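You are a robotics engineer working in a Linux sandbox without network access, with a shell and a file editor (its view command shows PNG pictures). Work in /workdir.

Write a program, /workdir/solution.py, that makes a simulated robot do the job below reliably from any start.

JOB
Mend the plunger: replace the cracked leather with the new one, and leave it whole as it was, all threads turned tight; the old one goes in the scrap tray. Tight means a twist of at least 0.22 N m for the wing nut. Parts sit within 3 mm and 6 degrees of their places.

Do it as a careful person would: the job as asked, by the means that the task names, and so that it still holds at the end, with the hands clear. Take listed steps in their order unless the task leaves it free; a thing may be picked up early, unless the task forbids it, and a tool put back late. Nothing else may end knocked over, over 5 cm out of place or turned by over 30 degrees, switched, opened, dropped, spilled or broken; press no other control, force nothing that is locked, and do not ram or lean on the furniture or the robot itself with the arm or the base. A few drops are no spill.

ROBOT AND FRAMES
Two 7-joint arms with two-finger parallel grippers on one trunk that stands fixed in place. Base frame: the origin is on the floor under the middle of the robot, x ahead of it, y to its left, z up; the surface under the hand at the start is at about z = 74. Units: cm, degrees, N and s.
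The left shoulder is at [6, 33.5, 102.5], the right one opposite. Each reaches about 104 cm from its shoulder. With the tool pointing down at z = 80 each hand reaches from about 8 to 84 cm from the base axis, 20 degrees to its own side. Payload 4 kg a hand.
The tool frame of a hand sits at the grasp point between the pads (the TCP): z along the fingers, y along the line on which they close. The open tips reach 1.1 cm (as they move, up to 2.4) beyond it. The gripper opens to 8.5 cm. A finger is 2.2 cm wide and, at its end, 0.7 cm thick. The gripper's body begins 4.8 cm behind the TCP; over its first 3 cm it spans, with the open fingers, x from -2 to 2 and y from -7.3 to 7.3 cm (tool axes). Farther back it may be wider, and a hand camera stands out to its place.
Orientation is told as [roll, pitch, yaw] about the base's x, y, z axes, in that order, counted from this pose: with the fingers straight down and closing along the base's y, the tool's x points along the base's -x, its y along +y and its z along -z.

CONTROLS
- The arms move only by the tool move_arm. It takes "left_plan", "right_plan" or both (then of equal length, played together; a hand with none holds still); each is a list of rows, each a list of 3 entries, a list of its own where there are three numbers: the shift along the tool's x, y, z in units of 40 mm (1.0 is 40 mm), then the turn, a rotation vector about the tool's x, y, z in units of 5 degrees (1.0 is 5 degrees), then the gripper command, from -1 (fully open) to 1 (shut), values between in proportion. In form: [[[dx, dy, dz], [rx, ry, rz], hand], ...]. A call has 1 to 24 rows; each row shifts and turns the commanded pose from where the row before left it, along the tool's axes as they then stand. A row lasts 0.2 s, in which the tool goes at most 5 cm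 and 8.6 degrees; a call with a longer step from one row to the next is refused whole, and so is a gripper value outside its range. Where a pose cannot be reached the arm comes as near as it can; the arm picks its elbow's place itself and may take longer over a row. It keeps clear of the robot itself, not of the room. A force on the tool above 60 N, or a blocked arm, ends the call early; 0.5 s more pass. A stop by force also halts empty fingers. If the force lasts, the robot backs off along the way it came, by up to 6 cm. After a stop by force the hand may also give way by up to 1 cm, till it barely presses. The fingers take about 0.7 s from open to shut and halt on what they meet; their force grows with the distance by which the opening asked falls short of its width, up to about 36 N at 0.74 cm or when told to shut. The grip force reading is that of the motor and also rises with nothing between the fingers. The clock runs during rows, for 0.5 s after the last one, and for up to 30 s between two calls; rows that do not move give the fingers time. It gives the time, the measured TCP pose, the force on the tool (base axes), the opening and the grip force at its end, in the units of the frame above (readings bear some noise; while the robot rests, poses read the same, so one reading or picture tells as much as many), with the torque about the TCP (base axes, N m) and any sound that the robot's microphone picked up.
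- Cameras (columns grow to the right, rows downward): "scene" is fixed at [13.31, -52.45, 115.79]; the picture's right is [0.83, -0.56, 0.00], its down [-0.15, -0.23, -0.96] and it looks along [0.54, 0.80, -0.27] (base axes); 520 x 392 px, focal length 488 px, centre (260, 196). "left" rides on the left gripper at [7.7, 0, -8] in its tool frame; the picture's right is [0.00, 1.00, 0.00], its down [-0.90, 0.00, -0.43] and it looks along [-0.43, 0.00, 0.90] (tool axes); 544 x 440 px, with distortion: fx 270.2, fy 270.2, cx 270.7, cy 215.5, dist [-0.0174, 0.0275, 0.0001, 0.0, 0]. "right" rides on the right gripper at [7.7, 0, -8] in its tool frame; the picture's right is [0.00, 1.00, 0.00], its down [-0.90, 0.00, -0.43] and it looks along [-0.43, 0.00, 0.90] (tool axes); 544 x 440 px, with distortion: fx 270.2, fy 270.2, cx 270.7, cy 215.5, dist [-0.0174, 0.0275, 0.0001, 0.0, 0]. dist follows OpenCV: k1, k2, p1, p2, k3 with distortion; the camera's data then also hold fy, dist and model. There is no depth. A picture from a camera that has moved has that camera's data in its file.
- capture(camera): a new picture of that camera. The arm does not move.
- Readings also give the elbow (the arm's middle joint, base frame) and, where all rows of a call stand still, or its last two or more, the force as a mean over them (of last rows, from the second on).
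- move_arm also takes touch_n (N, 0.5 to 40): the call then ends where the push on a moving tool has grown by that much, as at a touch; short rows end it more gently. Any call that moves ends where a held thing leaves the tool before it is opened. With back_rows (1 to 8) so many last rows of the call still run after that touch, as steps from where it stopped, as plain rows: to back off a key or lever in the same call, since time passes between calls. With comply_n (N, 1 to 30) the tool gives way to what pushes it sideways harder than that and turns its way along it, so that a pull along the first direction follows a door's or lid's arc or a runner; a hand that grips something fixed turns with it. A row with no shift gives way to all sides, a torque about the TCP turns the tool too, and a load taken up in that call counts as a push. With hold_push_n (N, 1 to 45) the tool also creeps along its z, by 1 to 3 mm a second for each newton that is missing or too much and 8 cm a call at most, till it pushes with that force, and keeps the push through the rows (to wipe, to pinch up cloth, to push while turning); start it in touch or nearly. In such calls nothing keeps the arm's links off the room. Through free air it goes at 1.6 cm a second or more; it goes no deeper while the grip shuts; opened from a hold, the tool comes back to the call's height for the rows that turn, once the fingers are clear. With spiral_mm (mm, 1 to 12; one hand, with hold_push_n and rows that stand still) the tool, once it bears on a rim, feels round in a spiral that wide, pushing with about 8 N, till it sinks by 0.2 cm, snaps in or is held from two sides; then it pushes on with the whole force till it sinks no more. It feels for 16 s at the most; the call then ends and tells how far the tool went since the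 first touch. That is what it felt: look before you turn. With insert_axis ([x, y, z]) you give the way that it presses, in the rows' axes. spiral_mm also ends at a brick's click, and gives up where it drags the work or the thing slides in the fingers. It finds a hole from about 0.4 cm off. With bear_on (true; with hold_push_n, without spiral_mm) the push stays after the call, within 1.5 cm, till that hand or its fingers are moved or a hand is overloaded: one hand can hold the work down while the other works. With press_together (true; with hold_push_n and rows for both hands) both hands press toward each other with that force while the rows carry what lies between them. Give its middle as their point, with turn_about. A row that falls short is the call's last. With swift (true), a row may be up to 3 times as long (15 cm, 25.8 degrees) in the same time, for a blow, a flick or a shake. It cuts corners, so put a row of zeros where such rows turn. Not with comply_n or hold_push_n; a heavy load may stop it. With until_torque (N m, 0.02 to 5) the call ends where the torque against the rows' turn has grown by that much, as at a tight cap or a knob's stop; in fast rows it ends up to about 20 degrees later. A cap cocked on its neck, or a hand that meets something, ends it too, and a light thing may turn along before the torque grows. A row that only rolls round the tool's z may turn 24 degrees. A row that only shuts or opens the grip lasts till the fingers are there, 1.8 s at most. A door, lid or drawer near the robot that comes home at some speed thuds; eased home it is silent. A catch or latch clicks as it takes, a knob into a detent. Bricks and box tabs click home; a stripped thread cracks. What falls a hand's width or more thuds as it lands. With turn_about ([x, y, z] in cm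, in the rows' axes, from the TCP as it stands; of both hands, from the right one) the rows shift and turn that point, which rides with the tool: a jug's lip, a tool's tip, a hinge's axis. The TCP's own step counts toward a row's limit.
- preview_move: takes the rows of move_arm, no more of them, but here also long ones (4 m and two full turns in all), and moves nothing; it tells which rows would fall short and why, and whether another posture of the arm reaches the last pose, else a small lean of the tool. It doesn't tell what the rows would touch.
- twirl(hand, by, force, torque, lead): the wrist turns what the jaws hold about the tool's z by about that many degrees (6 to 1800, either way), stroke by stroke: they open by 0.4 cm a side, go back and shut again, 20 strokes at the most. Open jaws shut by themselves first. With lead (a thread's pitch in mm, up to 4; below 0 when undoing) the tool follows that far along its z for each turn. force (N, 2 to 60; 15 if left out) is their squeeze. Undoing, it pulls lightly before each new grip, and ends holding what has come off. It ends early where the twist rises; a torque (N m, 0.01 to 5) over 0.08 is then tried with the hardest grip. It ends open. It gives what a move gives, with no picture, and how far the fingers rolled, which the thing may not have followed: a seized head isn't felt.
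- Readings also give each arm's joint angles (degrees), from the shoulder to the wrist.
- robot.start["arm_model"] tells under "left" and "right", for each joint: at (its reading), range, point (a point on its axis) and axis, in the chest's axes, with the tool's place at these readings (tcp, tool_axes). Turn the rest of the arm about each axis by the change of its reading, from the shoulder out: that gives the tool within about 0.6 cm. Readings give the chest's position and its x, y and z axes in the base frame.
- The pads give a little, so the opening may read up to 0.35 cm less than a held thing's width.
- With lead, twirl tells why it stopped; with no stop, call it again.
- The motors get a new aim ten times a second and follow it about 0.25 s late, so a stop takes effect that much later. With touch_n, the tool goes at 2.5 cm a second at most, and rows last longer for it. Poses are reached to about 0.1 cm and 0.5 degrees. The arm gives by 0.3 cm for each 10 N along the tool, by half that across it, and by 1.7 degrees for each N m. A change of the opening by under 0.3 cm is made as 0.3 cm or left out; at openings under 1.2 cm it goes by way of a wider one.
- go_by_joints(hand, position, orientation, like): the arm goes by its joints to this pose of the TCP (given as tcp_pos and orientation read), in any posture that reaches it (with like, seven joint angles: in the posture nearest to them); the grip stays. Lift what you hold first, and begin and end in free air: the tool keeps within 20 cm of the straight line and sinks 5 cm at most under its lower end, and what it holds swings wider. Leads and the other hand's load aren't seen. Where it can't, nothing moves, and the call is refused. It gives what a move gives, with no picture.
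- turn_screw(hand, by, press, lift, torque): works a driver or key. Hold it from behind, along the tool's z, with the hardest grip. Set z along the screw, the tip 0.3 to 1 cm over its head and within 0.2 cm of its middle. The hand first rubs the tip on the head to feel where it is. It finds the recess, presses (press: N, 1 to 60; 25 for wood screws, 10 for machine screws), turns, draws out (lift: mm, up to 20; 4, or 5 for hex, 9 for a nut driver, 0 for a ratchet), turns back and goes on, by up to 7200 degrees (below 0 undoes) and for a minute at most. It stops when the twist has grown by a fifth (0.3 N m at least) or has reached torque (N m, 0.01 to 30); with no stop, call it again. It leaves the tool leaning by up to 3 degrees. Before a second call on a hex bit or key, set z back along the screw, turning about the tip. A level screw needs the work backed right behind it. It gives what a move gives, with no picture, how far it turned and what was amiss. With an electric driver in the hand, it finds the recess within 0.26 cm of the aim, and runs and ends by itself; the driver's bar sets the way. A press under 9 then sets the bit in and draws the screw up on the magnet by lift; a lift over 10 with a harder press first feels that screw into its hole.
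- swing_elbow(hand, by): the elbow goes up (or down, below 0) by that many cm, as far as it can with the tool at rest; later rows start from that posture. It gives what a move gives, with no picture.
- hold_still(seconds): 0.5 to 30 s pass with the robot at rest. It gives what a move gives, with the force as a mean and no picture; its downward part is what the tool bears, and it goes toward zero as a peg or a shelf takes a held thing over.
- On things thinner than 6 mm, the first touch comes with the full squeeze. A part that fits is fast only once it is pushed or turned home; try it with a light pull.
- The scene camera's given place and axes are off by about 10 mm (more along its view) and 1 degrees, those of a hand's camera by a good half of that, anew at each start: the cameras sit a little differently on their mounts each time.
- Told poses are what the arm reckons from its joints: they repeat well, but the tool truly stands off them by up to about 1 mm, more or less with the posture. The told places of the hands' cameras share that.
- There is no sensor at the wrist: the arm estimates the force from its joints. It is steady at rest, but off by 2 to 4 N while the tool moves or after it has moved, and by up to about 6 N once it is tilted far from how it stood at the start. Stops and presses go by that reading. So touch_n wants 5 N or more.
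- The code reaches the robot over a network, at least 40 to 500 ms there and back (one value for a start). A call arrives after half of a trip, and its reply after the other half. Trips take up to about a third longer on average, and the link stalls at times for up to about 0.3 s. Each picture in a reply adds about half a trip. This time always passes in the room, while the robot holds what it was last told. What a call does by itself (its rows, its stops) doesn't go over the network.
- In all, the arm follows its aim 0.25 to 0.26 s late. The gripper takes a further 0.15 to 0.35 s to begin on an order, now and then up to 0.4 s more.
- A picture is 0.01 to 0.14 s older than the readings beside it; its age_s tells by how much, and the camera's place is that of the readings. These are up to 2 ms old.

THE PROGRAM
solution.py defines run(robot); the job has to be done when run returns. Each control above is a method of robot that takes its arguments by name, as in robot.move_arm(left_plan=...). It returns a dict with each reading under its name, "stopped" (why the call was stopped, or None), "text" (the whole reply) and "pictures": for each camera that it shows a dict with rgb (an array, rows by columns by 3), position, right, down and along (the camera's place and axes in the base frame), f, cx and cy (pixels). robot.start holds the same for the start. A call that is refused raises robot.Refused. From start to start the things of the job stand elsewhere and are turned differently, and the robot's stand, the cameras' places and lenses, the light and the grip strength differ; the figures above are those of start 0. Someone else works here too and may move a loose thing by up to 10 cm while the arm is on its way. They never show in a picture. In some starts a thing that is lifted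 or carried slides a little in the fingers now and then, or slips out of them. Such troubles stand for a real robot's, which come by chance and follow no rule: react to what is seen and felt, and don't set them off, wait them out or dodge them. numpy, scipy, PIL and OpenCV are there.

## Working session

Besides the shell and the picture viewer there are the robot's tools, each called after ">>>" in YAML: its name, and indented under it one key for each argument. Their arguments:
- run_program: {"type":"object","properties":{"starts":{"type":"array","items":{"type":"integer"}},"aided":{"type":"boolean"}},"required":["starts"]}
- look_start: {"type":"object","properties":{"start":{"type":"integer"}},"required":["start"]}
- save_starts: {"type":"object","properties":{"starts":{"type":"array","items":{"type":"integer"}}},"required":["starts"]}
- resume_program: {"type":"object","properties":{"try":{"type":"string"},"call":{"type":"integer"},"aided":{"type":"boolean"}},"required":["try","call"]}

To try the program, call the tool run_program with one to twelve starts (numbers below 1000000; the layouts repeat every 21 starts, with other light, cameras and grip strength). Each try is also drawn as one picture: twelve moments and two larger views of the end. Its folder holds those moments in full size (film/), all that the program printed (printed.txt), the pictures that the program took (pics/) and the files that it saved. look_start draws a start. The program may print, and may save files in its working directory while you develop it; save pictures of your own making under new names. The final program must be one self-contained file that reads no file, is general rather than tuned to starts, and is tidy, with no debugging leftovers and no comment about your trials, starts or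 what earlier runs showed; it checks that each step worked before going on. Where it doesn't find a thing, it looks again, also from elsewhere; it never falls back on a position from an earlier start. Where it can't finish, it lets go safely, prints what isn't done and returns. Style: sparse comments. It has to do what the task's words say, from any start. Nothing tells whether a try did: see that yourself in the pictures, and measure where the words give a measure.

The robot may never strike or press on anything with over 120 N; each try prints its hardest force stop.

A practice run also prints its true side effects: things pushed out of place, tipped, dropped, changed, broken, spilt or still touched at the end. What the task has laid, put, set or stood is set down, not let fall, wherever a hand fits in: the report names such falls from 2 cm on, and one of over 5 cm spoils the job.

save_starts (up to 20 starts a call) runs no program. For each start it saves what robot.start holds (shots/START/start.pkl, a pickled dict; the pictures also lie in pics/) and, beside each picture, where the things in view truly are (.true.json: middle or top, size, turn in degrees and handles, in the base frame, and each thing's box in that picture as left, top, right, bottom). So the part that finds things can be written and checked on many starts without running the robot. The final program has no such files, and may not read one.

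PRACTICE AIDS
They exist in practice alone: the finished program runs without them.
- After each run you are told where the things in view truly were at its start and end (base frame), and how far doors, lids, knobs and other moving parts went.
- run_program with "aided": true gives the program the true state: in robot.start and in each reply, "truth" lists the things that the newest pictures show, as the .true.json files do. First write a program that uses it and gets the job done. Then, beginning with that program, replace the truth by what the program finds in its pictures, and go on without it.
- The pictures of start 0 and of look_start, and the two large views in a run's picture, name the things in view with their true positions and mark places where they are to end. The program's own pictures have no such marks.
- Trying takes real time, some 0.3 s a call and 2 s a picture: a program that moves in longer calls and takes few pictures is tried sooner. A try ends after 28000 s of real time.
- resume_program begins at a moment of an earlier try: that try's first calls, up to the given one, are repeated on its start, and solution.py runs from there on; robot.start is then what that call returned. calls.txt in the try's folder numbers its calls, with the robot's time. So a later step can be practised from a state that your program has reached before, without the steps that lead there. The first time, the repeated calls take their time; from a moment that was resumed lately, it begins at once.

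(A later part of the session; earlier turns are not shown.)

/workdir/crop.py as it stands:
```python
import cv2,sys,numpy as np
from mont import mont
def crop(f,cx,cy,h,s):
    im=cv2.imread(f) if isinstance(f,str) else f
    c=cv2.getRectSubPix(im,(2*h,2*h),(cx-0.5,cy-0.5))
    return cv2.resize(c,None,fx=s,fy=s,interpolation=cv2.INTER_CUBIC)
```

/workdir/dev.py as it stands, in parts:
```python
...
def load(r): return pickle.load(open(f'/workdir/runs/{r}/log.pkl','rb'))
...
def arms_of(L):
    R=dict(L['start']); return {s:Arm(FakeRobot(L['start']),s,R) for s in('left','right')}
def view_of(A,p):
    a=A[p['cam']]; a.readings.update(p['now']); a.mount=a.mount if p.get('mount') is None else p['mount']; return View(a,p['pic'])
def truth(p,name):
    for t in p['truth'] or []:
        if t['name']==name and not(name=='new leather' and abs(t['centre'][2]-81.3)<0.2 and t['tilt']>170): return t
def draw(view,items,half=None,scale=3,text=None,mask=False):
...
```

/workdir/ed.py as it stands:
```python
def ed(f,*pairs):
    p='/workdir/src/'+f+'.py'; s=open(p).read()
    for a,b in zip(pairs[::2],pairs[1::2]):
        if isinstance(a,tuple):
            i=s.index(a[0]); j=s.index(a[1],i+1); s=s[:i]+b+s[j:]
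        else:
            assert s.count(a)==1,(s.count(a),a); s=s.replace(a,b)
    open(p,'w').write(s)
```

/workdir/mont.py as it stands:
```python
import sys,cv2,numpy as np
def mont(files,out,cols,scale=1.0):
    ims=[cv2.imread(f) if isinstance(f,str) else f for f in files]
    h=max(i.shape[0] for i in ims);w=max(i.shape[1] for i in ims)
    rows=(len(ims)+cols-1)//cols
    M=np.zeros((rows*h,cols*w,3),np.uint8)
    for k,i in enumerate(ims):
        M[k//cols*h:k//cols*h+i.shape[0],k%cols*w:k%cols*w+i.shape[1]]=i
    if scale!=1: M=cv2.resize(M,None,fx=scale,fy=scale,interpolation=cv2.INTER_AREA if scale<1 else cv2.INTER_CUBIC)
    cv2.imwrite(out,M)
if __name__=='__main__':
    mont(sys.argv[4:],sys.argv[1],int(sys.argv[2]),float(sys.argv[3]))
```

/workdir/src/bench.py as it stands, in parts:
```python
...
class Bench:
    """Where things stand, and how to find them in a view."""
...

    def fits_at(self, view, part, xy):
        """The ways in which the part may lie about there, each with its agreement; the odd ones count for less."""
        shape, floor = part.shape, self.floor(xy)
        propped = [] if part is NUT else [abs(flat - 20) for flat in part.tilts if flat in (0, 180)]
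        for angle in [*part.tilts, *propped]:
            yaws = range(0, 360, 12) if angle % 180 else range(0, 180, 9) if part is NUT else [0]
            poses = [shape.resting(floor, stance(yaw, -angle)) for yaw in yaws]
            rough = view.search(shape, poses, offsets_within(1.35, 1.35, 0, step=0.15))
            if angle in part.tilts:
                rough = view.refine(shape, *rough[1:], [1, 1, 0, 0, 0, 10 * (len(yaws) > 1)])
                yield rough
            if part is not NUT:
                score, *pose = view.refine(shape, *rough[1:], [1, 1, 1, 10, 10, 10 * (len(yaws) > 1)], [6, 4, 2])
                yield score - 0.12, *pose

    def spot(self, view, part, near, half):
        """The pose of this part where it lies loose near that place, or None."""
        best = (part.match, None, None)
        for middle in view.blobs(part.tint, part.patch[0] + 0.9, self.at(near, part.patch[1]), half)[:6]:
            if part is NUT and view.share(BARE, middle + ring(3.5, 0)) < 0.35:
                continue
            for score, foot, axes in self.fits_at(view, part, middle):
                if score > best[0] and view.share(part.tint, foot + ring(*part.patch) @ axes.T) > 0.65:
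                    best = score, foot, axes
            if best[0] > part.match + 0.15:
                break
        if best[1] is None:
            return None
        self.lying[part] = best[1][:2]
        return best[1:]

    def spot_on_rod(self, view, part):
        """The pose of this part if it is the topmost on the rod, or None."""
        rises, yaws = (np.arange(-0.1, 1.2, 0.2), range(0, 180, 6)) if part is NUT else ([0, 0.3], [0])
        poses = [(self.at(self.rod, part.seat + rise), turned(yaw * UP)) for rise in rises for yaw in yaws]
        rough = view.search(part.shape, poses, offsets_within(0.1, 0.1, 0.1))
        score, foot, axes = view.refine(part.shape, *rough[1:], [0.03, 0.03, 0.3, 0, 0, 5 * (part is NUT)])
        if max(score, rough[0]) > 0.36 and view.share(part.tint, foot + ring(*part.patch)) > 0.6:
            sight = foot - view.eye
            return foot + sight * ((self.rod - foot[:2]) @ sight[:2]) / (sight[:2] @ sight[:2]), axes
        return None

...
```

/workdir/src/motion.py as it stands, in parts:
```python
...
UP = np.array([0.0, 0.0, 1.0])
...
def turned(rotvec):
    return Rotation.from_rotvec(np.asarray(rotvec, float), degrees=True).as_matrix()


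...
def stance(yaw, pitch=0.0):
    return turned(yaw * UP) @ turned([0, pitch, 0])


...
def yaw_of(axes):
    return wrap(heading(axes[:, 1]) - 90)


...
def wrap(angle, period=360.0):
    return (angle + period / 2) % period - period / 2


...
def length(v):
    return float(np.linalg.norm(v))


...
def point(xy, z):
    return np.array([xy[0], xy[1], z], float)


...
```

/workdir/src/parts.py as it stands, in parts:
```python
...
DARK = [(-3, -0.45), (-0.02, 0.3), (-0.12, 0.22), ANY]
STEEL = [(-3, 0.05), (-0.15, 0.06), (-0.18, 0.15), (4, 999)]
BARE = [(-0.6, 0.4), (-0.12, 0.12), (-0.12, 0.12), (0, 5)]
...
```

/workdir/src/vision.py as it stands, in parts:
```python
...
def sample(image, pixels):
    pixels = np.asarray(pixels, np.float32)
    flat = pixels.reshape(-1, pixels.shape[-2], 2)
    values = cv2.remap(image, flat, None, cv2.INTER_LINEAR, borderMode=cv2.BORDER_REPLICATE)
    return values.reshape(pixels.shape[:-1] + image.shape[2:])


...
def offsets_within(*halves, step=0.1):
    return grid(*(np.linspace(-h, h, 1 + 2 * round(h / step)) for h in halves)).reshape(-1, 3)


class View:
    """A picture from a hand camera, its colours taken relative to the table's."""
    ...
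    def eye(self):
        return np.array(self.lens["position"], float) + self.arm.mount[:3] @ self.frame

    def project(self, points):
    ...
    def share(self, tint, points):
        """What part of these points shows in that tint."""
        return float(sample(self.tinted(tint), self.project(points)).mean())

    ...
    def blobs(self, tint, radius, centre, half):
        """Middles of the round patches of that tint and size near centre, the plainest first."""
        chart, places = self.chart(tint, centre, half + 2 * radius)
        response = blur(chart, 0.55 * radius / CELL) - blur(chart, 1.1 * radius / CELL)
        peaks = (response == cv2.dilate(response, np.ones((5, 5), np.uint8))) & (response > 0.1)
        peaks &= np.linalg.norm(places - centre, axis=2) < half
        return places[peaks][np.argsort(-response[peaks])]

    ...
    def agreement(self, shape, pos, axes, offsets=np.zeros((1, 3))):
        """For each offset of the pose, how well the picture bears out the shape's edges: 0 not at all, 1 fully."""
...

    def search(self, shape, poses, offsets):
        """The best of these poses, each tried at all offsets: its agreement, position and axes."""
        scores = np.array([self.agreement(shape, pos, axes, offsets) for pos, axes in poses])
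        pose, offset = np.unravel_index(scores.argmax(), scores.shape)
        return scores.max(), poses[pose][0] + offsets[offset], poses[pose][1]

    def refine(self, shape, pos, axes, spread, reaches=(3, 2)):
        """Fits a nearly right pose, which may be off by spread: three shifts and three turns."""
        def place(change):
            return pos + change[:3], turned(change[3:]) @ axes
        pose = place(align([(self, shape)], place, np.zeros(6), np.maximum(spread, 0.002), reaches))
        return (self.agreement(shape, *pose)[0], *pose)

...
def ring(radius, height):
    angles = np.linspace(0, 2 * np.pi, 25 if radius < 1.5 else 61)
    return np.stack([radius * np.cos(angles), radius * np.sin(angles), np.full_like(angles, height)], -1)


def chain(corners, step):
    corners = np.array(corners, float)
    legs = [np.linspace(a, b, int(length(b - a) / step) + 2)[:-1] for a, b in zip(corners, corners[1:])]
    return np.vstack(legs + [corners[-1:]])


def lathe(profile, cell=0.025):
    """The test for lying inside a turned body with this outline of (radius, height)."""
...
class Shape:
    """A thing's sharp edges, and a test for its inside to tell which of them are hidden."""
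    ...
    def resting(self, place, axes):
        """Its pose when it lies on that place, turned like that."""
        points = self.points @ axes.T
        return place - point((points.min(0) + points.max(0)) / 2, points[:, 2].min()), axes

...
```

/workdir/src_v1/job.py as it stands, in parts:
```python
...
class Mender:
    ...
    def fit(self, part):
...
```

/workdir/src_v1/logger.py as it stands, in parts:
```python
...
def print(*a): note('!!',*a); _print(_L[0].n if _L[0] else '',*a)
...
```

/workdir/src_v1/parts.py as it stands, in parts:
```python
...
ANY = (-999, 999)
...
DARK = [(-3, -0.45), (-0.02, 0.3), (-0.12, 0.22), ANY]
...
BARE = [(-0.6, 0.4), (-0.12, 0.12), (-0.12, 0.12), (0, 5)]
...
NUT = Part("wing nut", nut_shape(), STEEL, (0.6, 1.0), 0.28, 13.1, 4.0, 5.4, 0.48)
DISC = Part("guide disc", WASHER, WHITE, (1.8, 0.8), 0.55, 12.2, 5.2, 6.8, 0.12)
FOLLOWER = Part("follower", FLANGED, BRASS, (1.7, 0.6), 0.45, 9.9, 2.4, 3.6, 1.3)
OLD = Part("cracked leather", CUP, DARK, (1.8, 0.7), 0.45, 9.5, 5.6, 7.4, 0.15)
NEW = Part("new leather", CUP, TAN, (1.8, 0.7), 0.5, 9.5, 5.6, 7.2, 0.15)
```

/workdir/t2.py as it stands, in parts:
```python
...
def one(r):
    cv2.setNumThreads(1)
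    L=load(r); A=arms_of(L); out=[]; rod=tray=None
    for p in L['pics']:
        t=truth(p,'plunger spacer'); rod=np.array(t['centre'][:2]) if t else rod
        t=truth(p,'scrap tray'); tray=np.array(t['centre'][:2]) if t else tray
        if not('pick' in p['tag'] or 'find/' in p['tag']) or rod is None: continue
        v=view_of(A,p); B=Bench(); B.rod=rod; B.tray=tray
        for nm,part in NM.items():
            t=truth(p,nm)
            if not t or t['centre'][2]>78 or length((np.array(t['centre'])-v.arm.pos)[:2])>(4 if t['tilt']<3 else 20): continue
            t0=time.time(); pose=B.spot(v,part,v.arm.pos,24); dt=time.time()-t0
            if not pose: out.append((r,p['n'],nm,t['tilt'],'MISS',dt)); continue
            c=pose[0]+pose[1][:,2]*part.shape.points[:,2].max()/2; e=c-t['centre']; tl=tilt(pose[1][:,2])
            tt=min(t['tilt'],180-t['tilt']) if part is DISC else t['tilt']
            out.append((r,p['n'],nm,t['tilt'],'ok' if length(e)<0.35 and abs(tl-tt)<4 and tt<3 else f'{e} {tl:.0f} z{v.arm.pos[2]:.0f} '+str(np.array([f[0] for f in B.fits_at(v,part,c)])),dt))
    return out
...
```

View /workdir/v/a.png

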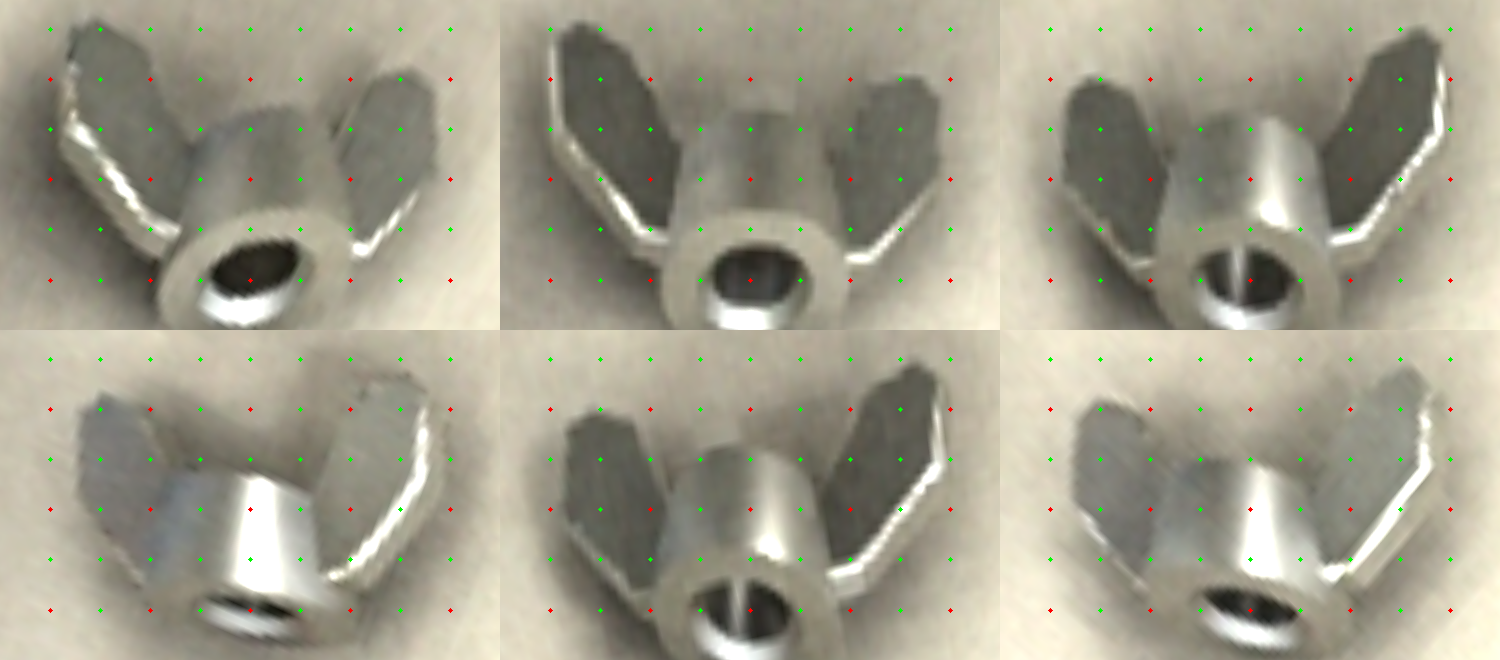

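```bash
cd /workdir && cat > t5.py <<'E'
from dev import *
D=[]
for r in [os.path.basename(x) for x in sorted(glob.glob('runs/02[12]_*'))]:
    L=load(r); k=0
    for p in L['pics']:
        t=truth(p,'wing nut')
        if not t or p['cam']!='right': continue
        c=np.array(t['centre']); pos=np.array(p['now']['right_tcp_pos'])
        if length(c-pos)>7 or p['n']<33 or (t['tilt']>5 and p['n'] not in (265,273,291,299,361,325,349,310)): continue
        v=view_of(arms_of(L),p)
        best=None
        for roll in ([-13,13] if t['tilt']>50 else [0]):
            ax=stance(t['yaw']+270,-t['tilt'])@turned(roll*UP); foot=c-1.15*ax[:,2]
            f=v.refine(NUT.shape,foot,ax,[0.1,0.1,0.1]+[5 if roll else 0.3]*3)
            if best is None or f[0]>best[0]: best=f
        D.append([v,foot,best[2],best[1],best[2],t['tilt']>50])
print(len(D))
def mk(q):
    rb,rt,hh,rh,rc,half=q[:6]; wing=[tuple(x) for x in np.reshape(q[6:],(-1,2))]
    hub=[(rc,0),(rb,0),(rt,hh),(rh,hh)]
    in_hub, in_wing = lathe(hub), lathe(wing)
    edges = [ring(*corner) for corner in hub]
    edges += [chain([(face, side * r, h) for r, h in wing], 0.2) for face in (-half, half) for side in (-1, 1)]
    return Shape(edges, lambda x, y, z: in_hub(x, y, z) | (in_wing(0, y, z) & (abs(x) < half)))
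q=np.array([0.98,0.78,1.03,0.43,0.43,0.18,0.85,0.2,1.15,0.27,1.95,1.2,1.95,2.05,1.65,2.3,1.2,2.0,0.75,1.1])
def sc(q):
    s=mk(q); return np.array([d[0].agreement(s,d[3],d[4])[0] for d in D])
for it in range(4):
    s=mk(q)
    for d in D: d[3],d[4]=d[0].refine(s,(d[1]+d[3])/2,d[4],[0.1,0.1,0.1]+[5 if d[5] else 0.3]*3)[1:]
    for i in range(len(q)):
        c=[(sc(q+dv*np.eye(len(q))[i]).mean(),dv) for dv in (-0.06,-0.03,0,0.03,0.06)]
        q[i]+=max(c)[1]
    print(sc(q).mean(),q)
print(sc(q))
s=mk(q); mont([draw(d[0],[(s,d[3],d[4])],half=55,scale=3) for d in D[::3]+D[-12:-6]][:20],'v/a.png',5)
E
python t5.py
```

```text
122
0.56917673 [0.95 0.78 1.06 0.43 0.37 0.18 0.91 0.23 1.09 0.27 1.95 1.26 1.95 2.05 1.65 2.3  1.17 2.   0.75 1.1 ]
0.5841879 [0.95 0.78 1.06 0.43 0.31 0.18 0.91 0.2  1.09 0.27 1.95 1.26 1.95 2.05 1.65 2.3  1.17 2.   0.75 1.1 ]
0.58991826 [0.95 0.78 1.06 0.43 0.25 0.18 0.91 0.23 1.09 0.27 1.95 1.26 1.95 2.05 1.65 2.3  1.17 2.   0.75 1.1 ]
0.59715486 [0.95 0.78 1.06 0.43 0.19 0.18 0.91 0.23 1.09 0.3  1.95 1.26 1.95 2.05 1.65 2.3  1.17 2.   0.75 1.1 ]
[0.71 0.42 0.51 0.44 0.76 0.75 0.58 0.6  0.66 0.41 0.41 0.68 0.71 0.56 0.61 0.62 0.6  0.6  0.66 0.56 0.45 0.78 0.67 0.53 0.69 0.68 0.7  0.6  0.72 0.54 0.48 0.77 0.64 0.63 0.48 0.62 0.59 0.7  0.64
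 0.69 0.45 0.48 0.75 0.58 0.69 0.59 0.67 0.59 0.55 0.78 0.64 0.47 0.67 0.55 0.71 0.57 0.48 0.76 0.62 0.59 0.54 0.53 0.63 0.59 0.66 0.69 0.53 0.43 0.76 0.6  0.67 0.56 0.69 0.62 0.69 0.58 0.75 0.53
 0.49 0.79 0.63 0.63 0.7  0.6  0.71 0.5  0.41 0.4  0.41 0.77 0.51 0.47 0.61 0.65 0.66 0.53 0.4  0.51 0.58 0.48 0.46 0.53 0.39 0.41 0.53 0.73 0.52 0.45 0.79 0.64 0.64 0.55 0.7  0.63 0.69 0.52 0.43
 0.4  0.82 0.6  0.68 0.66]
```

View /workdir/v/a.png

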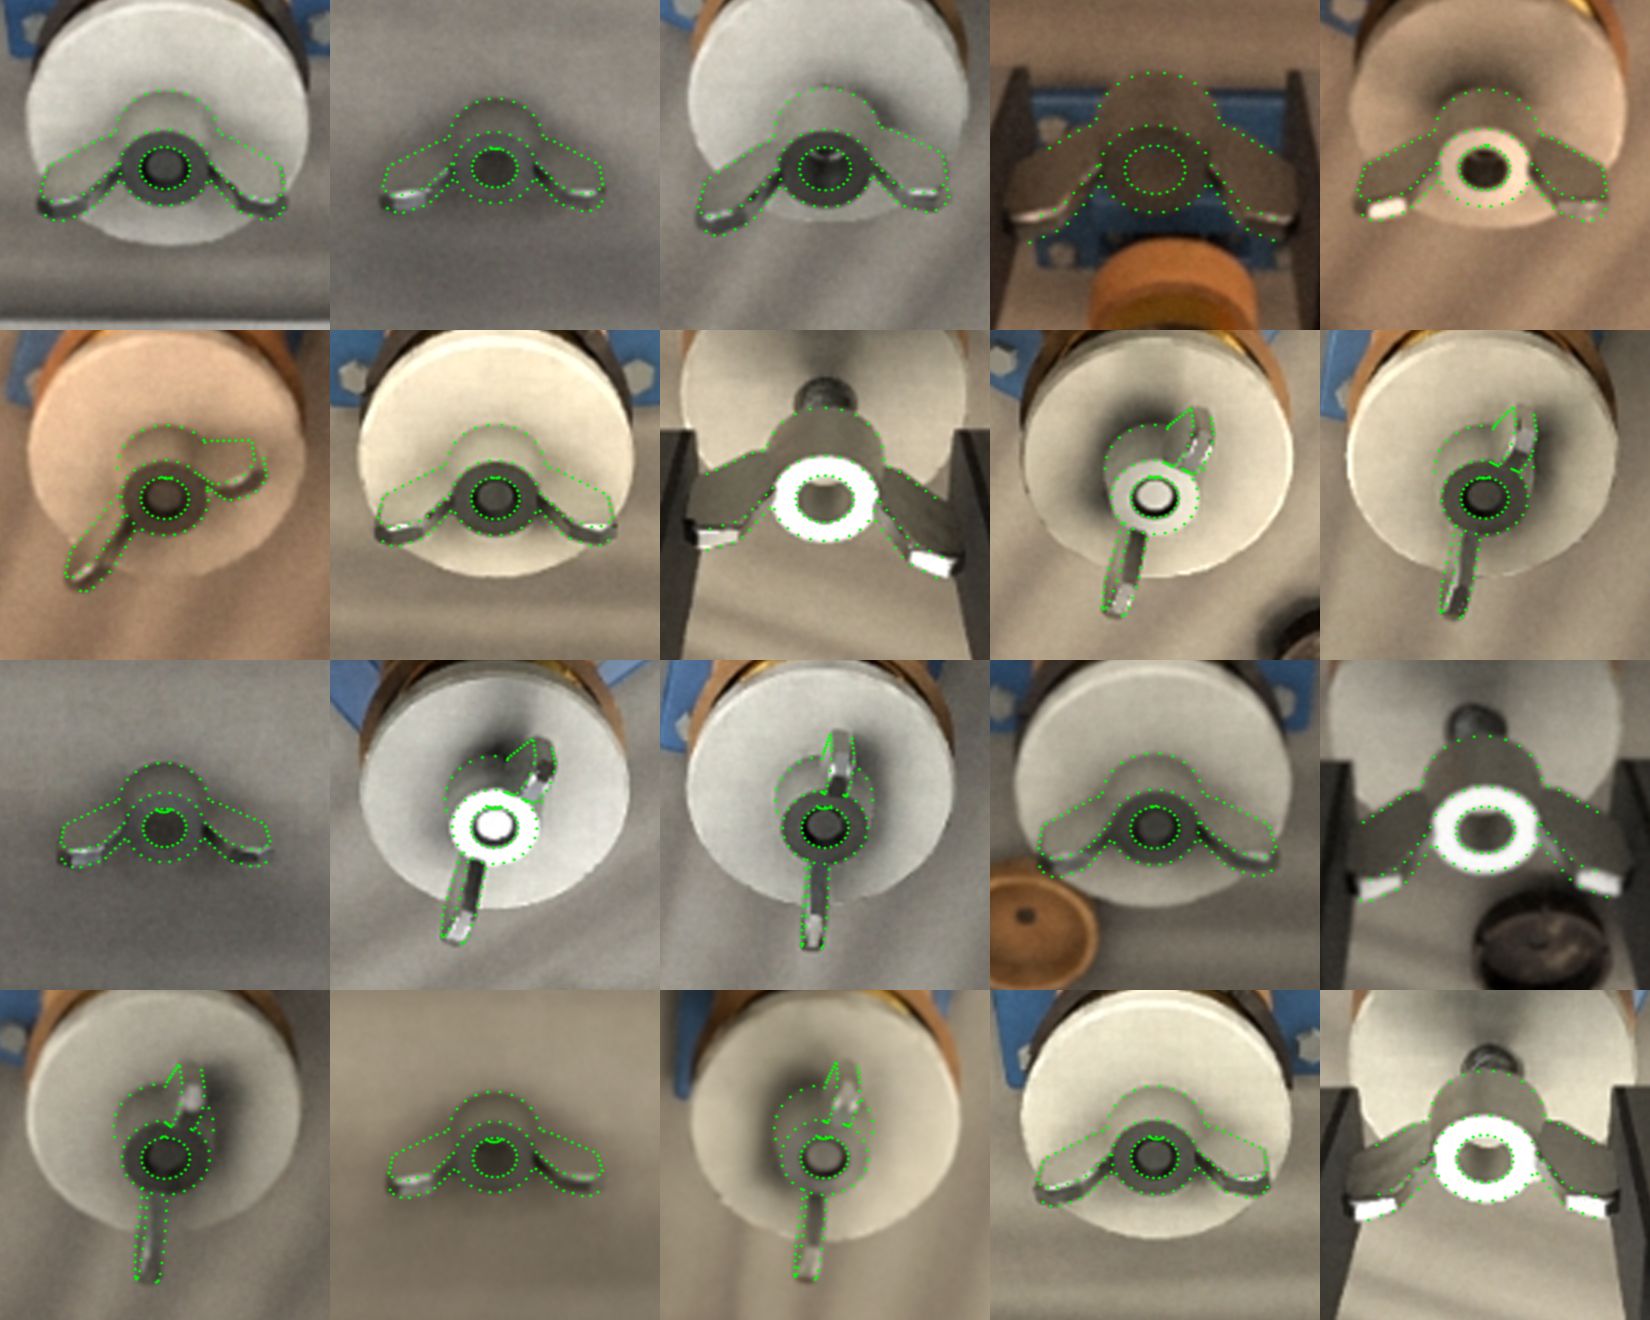

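```bash
cd /workdir && python - <<'E'
from ed import ed
ed('parts',
('    hub = [','    in_hub,'),'''    hub = [(0.55, 0), (0.95, 0), (0.78, 1.06), (0.43, 1.06), (0.4, 0.15)]
    wing = [(0.9, 0.23), (1.1, 0.28), (1.95, 1.26), (1.95, 2.05), (1.65, 2.3), (1.17, 2.0), (0.75, 1.1)]
''','for corner in hub]','for corner in hub[:4]]',
'STEEL = [(-3, 0.05), (-0.15, 0.06), (-0.18, 0.15), (4, 999)]','STEEL = [ANY, (-0.15, 0.06), (-0.18, 0.15), (3, 999)]')
ed('bench',
('            poses = [shape.resting(','            if part is not NUT:'),'''            rolls = (-13, 13) if part is NUT and angle else [0]
            poses = [shape.resting(floor, stance(yaw, -angle) @ stance(roll)) for yaw in yaws for roll in rolls]
            rough = view.search(shape, poses, offsets_within(*[0.9 if part is NUT else 1.35] * 2, 0, step=0.13))
            if angle in part.tilts:
                rough = view.refine(shape, *rough[1:], [1, 1, 0, 0, 0, 10 * (len(yaws) > 1)])
                yield rough[0] - 0.05 * bool(angle), *rough[1:]
''',
'''view.share(BARE, middle + ring(3.5, 0)) < 0.35:''','''(view.share(BARE, middle + ring(3.5, 0)) < 0.3
                                or view.share(DARK, middle + ring(2.0, 0)) > 0.5):''')
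E
sed -i "s/and tt<3 else/and (tt<3 or part is NUT and length(e)<0.25 and abs(wrap(yaw_of(pose[1])-t['yaw']-270))<7) else/" t2.py
OMP_NUM_THREADS=1 OPENBLAS_NUM_THREADS=1 python t2.py runs/022_*
```

```text
022_start12 296 nylon guide disc 159 [ 0.01 -0.13 -0.95] 0 z93 [0.94 0.86 0.86]
022_start12 299 nylon guide disc 159 [-0.04 -0.1  -0.12] 22 z80 [0.54 0.86 0.86]
022_start12 302 nylon guide disc 159 [ 0.12 -0.01 -0.95] 0 z93 [0.93 0.84 0.85]
022_start12 305 nylon guide disc 159 [-0.02 -0.05 -0.06] 19 z80 [0.57 0.86 0.86]
022_start4 252 wing nut 0 [-4.73  6.76 -0.33] 101 z93 [0.22 0.37]
022_start7 284 wing nut 101 [0.08 0.38 0.07] 101 z93 [0.28 0.44]
022_start7 286 wing nut 101 [-0.41 -0.06  0.07] 101 z93 [0.26 0.38]
022_start7 294 wing nut 101 [ 1.58 16.89  0.07] 101 z93 [0.14 0.38]
022_start7 305 wing nut 101 [-0.26 -0.09  0.07] 101 z93 [0.21 0.33]
022_start7 307 wing nut 101 [0.74 0.33 0.07] 101 z92 [0.28 0.52]
022_start7 310 wing nut 101 [0.84 0.61 0.07] 101 z81 [0.22 0.54]
022_start7 313 wing nut 101 [ 1.51 15.68  0.07] 101 z93 [0.21 0.4 ]
022_start7 328 wing nut 101 [ 1.53 15.7   0.07] 101 z93 [0.15 0.39]
022_start7 332 wing nut 101 MISS
022_start7 336 wing nut 101 [-0.37 -0.11  0.07] 101 z93 [0.22 0.36]
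022_start7 341 wing nut 101 MISS
022_start7 344 wing nut 101 [0.55 0.53 0.07] 101 z93 [0.26 0.42]
022_start7 352 wing nut 101 [-0.22  0.52  0.07] 101 z93 [0.18 0.33]
022_start7 356 wing nut 101 [-0.31 -0.08  0.07] 101 z93 [0.2  0.26]
022_start7 366 wing nut 101 [11.47  4.82  0.07] 101 z93 [0.22 0.27]
022_start7 368 wing nut 101 [-0.35 -0.08  0.07] 101 z93 [0.2  0.31]
022_start7 376 wing nut 101 [ 1.65 16.89  0.07] 101 z93 [0.15 0.35]
022_start7 383 wing nut 101 [ 0.13 -0.59  0.07] 101 z93 [0.23 0.31]
022_start7 387 wing nut 101 [ 0.94 15.83  0.07] 101 z93 [0.19 0.36]
022_start7 396 wing nut 101 [0.83 0.6  0.07] 101 z81 [0.25 0.55]
022_start7 403 wing nut 101 [-0.33 -0.06  0.07] 101 z93 [0.23 0.37]
316 290 time [0.67 2.37]
```

```bash
cd /workdir && cat > t6.py <<'E'
from dev import *
D=[]
for r in [os.path.basename(x) for x in sorted(glob.glob('runs/02[12]_*'))]:
    L=load(r)
    for p in L['pics']:
        t=truth(p,'wing nut')
        if not t or t['centre'][2]>78 or p['n']<33: continue
        c=np.array(t['centre']); v=view_of(arms_of(L),p)
        if sample(v.clear,v.project(c+ring(3.5,0))).min()<0.9 or length((c-v.arm.pos)[:2])>20: continue
        D.append((r,p['n'],v,c,t['tilt']))
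print(len(D))
for hi in (0.05,9):
  for det in (3,4,5,6):
    T=[(-3,hi),(-0.15,0.06),(-0.18,0.15),(det,999)]
    E=[];K=[];S=[]
    for r,n,v,c,tl in D:
        b=v.blobs(T,1.5,point(v.arm.pos,75),24); d=np.abs((b-c)[:,:2]).max(1) if len(b) else np.array([9]); E.append(d.min()); K.append(d.argmin())
        S.append(v.share(T,c+ring(0.6,0)))
    print(hi,det,np.percentile(E,[50,90,97,100]),np.percentile(K,[50,90,100]),np.percentile(S,[0,2,5,10]))
disc=offsets_within(2.5,2.5,0,step=0.5)
print(np.percentile([v.share(DARK,c+disc) for r,n,v,c,tl in D],[50,90,97,100]))
print(np.percentile([v.share(BARE,c+ring(3.5,0)) for r,n,v,c,tl in D],[0,3,10,50]))
print(np.percentile([v.share(BARE,c+ring(2.9,0)) for r,n,v,c,tl in D],[0,3,10,50]))
T=[(-3,9),(-0.15,0.06),(-0.18,0.15),(5,999)]
F=[(v.share(DARK,b+disc),v.share(BARE,b+ring(3.5,0))) for r,n,v,c,tl in D for b in v.blobs(T,1.5,point(v.arm.pos,75),24) if length(b-c)>3]
F=np.array(F); print(len(F),F[F[:,1]>0.3].T)
E
python t6.py
```

```text
173
0.05 3 [0.48 0.87 1.08 3.72] [0. 1. 9.] [0.   0.   0.   0.04]
0.05 4 [0.49 0.8  1.03 3.47] [ 0.  1. 10.] [0.   0.   0.   0.04]
0.05 5 [0.48 0.8  1.03 3.47] [0. 1. 9.] [0.   0.   0.   0.04]
0.05 6 [0.5  0.86 1.11 6.45] [0. 2. 6.] [0.   0.   0.   0.03]
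9 3 [0.36 0.69 0.78 3.27] [ 0.  0. 12.] [0.   0.76 0.91 0.99]
9 4 [0.35 0.69 0.78 3.43] [0. 0. 6.] [0.   0.47 0.63 0.8 ]
9 5 [0.39 0.73 1.   3.43] [0. 1. 5.] [0.   0.27 0.42 0.59]
9 6 [0.39 0.75 1.08 3.43] [ 0.   1.8 11. ] [0.   0.06 0.2  0.42]
[0.05 0.1  0.12 0.32]
[0.67 0.76 0.98 1.  ]
[0.58 0.74 1.   1.  ]
2151 [[0.   0.01 0.01 ... 0.03 0.4  0.41]
 [0.41 0.54 0.71 ... 0.41 0.58 0.64]]
```

```bash
cd /workdir && python - <<'E'
from ed import ed
ed('vision',
('    def search(','        """Fits a nearly'),'''    def search(self, shape, poses, offsets, spread):
        """Tries each pose at all offsets and refines the likeliest; the best one's agreement, position and axes."""
        scores = np.array([self.agreement(shape, pos, axes, offsets) for pos, axes in poses])
        fits = [self.refine(shape, poses[k][0] + offsets[scores[k].argmax()], poses[k][1], spread)
                for k in np.argsort(-scores.max(1))[:4]]
        return max(fits, key=lambda fit: fit[0])

    def refine(self, shape, pos, axes, spread, reaches=(3, 2)):
''')
ed('bench',
('    def fits_at(','    def spot('),'''    def fits_at(self, view, part, xy):
        """The ways in which the part may lie about there, each with its agreement; the odd ones count for less."""
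        shape, floor = part.shape, self.floor(xy)
        propped = [] if part is NUT else [abs(flat - 20) for flat in part.tilts if flat in (0, 180)]
        for angle in [*part.tilts, *propped]:
            yaws = range(0, 360, 10) if angle % 180 else range(0, 180, 6) if part is NUT else [0]
            rolls = (-13, 13) if part is NUT and angle else [0]
            poses = [shape.resting(floor, stance(yaw, -angle) @ stance(roll)) for yaw in yaws for roll in rolls]
            spin = 10 * (len(yaws) > 1)
            score, *pose = view.search(shape, poses, offsets_within(1.3, 1.3, 0, step=0.13), [1, 1, 0, 0, 0, spin])
            if angle in part.tilts:
                yield score - 0.05 * bool(angle), *pose
            if propped:
                score, *pose = view.refine(shape, *pose, [1, 1, 1, 10, 10, spin], [6, 4, 2])
                yield score - 0.15, *pose

''',
('            if part is NUT and (view.share','            for score, foot, axes in self.fits_at'),'''            if part is NUT and (view.share(BARE, middle + ring(3.5, 0)) < 0.4
                                or view.share(DARK, middle + offsets_within(2.5, 2.5, 0, step=0.5)) > 0.25):
                continue
''',
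('        rough = view.search(part.shape, poses, offsets_within(0.1, 0.1, 0.1))',' and view.share(part.tint, foot + ring(*part.patch)) > 0.6:'),'''        spread = [0.03, 0.03, 0.3, 0, 0, 5 * (part is NUT)]
        score, foot, axes = view.search(part.shape, poses, offsets_within(0.1, 0.1, 0.1), spread)
        if score > 0.34''')
E
OMP_NUM_THREADS=1 OPENBLAS_NUM_THREADS=1 python t2.py runs/022_*
cat > t7.py <<'E'
from dev import *
import collections
NM={'wing nut':NUT,'nylon guide disc':DISC,'plunger follower':FOLLOWER,'cracked leather':OLD,'new leather':NEW}
S=collections.defaultdict(list); last=[0]
_s=View.search
def srch(*a): r=_s(*a); last[0]=r; return r
View.search=srch
for r in [os.path.basename(x) for x in sys.argv[1:]]:
    L=load(r); A=arms_of(L); rod=np.array([float(x) for x in [l for l in open(f'runs/{r}/notes.txt') if ' rod [' in l][0].split('[')[1].split(']')[0].split()])
    for p in L['pics']:
        if 'over_rod' not in p['tag'] and 'release_nut' not in p['tag']: continue
        v=view_of(A,p); B=Bench(); B.rod=rod
        on=[(truth(p,n)['centre'][2],n) for n in NM if truth(p,n) and length(np.array(truth(p,n)['centre'][:2])-rod)<0.5]; top=max(on)[1] if on else None
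        for n,part in NM.items():
            pose=B.spot_on_rod(v,part); sh=v.share(part.tint,last[0][1]+ring(*part.patch))
            S[n,n==top].append((last[0][0],sh))
            if bool(pose)!=(n==top): print(r,p['n'],n,top,last[0][0],sh)
            if pose and part is NUT: S['yaw',1].append((wrap(yaw_of(pose[1])-truth(p,n)['yaw']-90,180),pose[0][2]+1.15-truth(p,n)['centre'][2]))
for k,v in S.items(): print(k,np.percentile(v,[0,10,90,100],axis=0).T.round(2).tolist())
E
python t7.py runs/022_start{1,4,7,12,19}
```

```text
022_start12 296 nylon guide disc 159 [ 0.01 -0.13 -0.95] 0 z93 [0.94 0.83 0.83]
022_start12 299 nylon guide disc 159 [-0.03 -0.08 -0.08] 19 z80 [0.54 0.83 0.83]
022_start12 302 nylon guide disc 159 [ 0.12 -0.01 -0.95] 0 z93 [0.93 0.81 0.82]
022_start12 305 nylon guide disc 159 [-0.02 -0.05 -0.06] 19 z80 [0.57 0.83 0.83]
022_start7 262 wing nut 101 [-0.12  0.07  0.07] 101 z93 [0.32 0.39]
022_start7 286 wing nut 101 [-0.41 -0.06  0.07] 101 z93 [0.26 0.38]
022_start7 294 wing nut 101 MISS
022_start7 305 wing nut 101 [-0.25 -0.08  0.07] 101 z93 [0.26 0.36]
022_start7 332 wing nut 101 [-0.17  0.47  0.07] 101 z93 [0.22 0.33]
022_start7 336 wing nut 101 [-0.41 -0.1   0.07] 101 z93 [0.28 0.4 ]
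022_start7 341 wing nut 101 MISS
022_start7 356 wing nut 101 [-0.93  0.93  0.07] 101 z93 [0.25 0.32]
022_start7 364 wing nut 101 [0.17 0.65 0.07] 101 z93 [0.27 0.31]
022_start7 368 wing nut 101 [-0.24 -0.13  0.07] 101 z93 [0.26 0.34]
022_start7 376 wing nut 101 [-0.11  0.05  0.07] 101 z93 [0.23 0.33]
022_start7 383 wing nut 101 [-0.21  0.38  0.07] 101 z93 [0.22 0.32]
022_start7 387 wing nut 101 [-0.18  0.39  0.07] 101 z93 [0.24 0.34]
022_start7 391 wing nut 101 [-0.3  -0.09  0.07] 101 z93 [0.25 0.4 ]
022_start7 403 wing nut 101 [-0.42 -0.05  0.07] 101 z93 [0.27 0.39]
316 297 time [0.93 3.27]
022_start1 33 nylon guide disc wing nut 0.66745937 0.7501440644264221
022_start1 342 nylon guide disc wing nut 0.6737253 0.7618468403816223
022_start1 358 nylon guide disc wing nut 0.5819288 0.6557217240333557
022_start1 374 nylon guide disc wing nut 0.6391821 0.7645043730735779
022_start4 33 nylon guide disc wing nut 0.6430889 0.6863633394241333
022_start4 339 nylon guide disc wing nut 0.6512465 0.8243308067321777
022_start4 354 nylon guide disc wing nut 0.6418097 0.7382172346115112
022_start7 33 nylon guide disc wing nut 0.68377537 0.8260757923126221
022_start12 33 nylon guide disc wing nut 0.6844072 0.8414126634597778
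022_start12 212 plunger follower None 0.45117408 0.8785220384597778
022_start12 214 plunger follower None 0.38767055 0.896484375
022_start12 216 plunger follower None 0.42250827 0.8710617423057556
022_start19 35 nylon guide disc wing nut 0.7041398 0.8123078942298889
022_start19 368 nylon guide disc wing nut 0.6143694 0.8341604471206665
022_start19 370 nylon guide disc wing nut 0.63375014 0.775102436542511
022_start19 386 nylon guide disc wing nut 0.6186363 0.8852459192276001
022_start19 388 nylon guide disc wing nut 0.62658405 0.7868852615356445
022_start19 401 nylon guide disc wing nut 0.6666021 0.7829309701919556
022_start19 403 nylon guide disc wing nut 0.661803 0.6310514807701111
('wing nut', True) [[0.5, 0.55, 0.72, 0.72], [0.99, 1.0, 1.0, 1.0]]
('yaw', 1) [[-1.56, -0.74, 0.49, 1.43], [-0.03, -0.02, 0.11, 0.15]]
('nylon guide disc', False) [[0.03, 0.23, 0.67, 0.7], [0.0, 0.0, 0.82, 0.89]]
('plunger follower', False) [[0.25, 0.27, 0.44, 0.45], [0.0, 0.0, 0.0, 0.9]]
('cracked leather', False) [[0.17, 0.27, 0.65, 0.76], [0.0, 0.0, 0.02, 0.07]]
('new leather', False) [[0.17, 0.28, 0.64, 0.7], [0.0, 0.0, 0.0, 0.0]]
('wing nut', False) [[0.09, 0.13, 0.23, 0.27], [0.18, 0.2, 1.0, 1.0]]
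('nylon guide disc', True) [[0.83, 0.85, 0.9, 0.9], [1.0, 1.0, 1.0, 1.0]]
('plunger follower', True) [[0.52, 0.55, 0.62, 0.66], [0.85, 0.87, 0.88, 0.88]]
('cracked leather', True) [[0.63, 0.63, 0.7, 0.7], [0.88, 0.89, 0.9, 0.9]]
('new leather', True) [[0.7, 0.71, 0.75, 0.76], [0.89, 0.89, 0.9, 0.9]]
```

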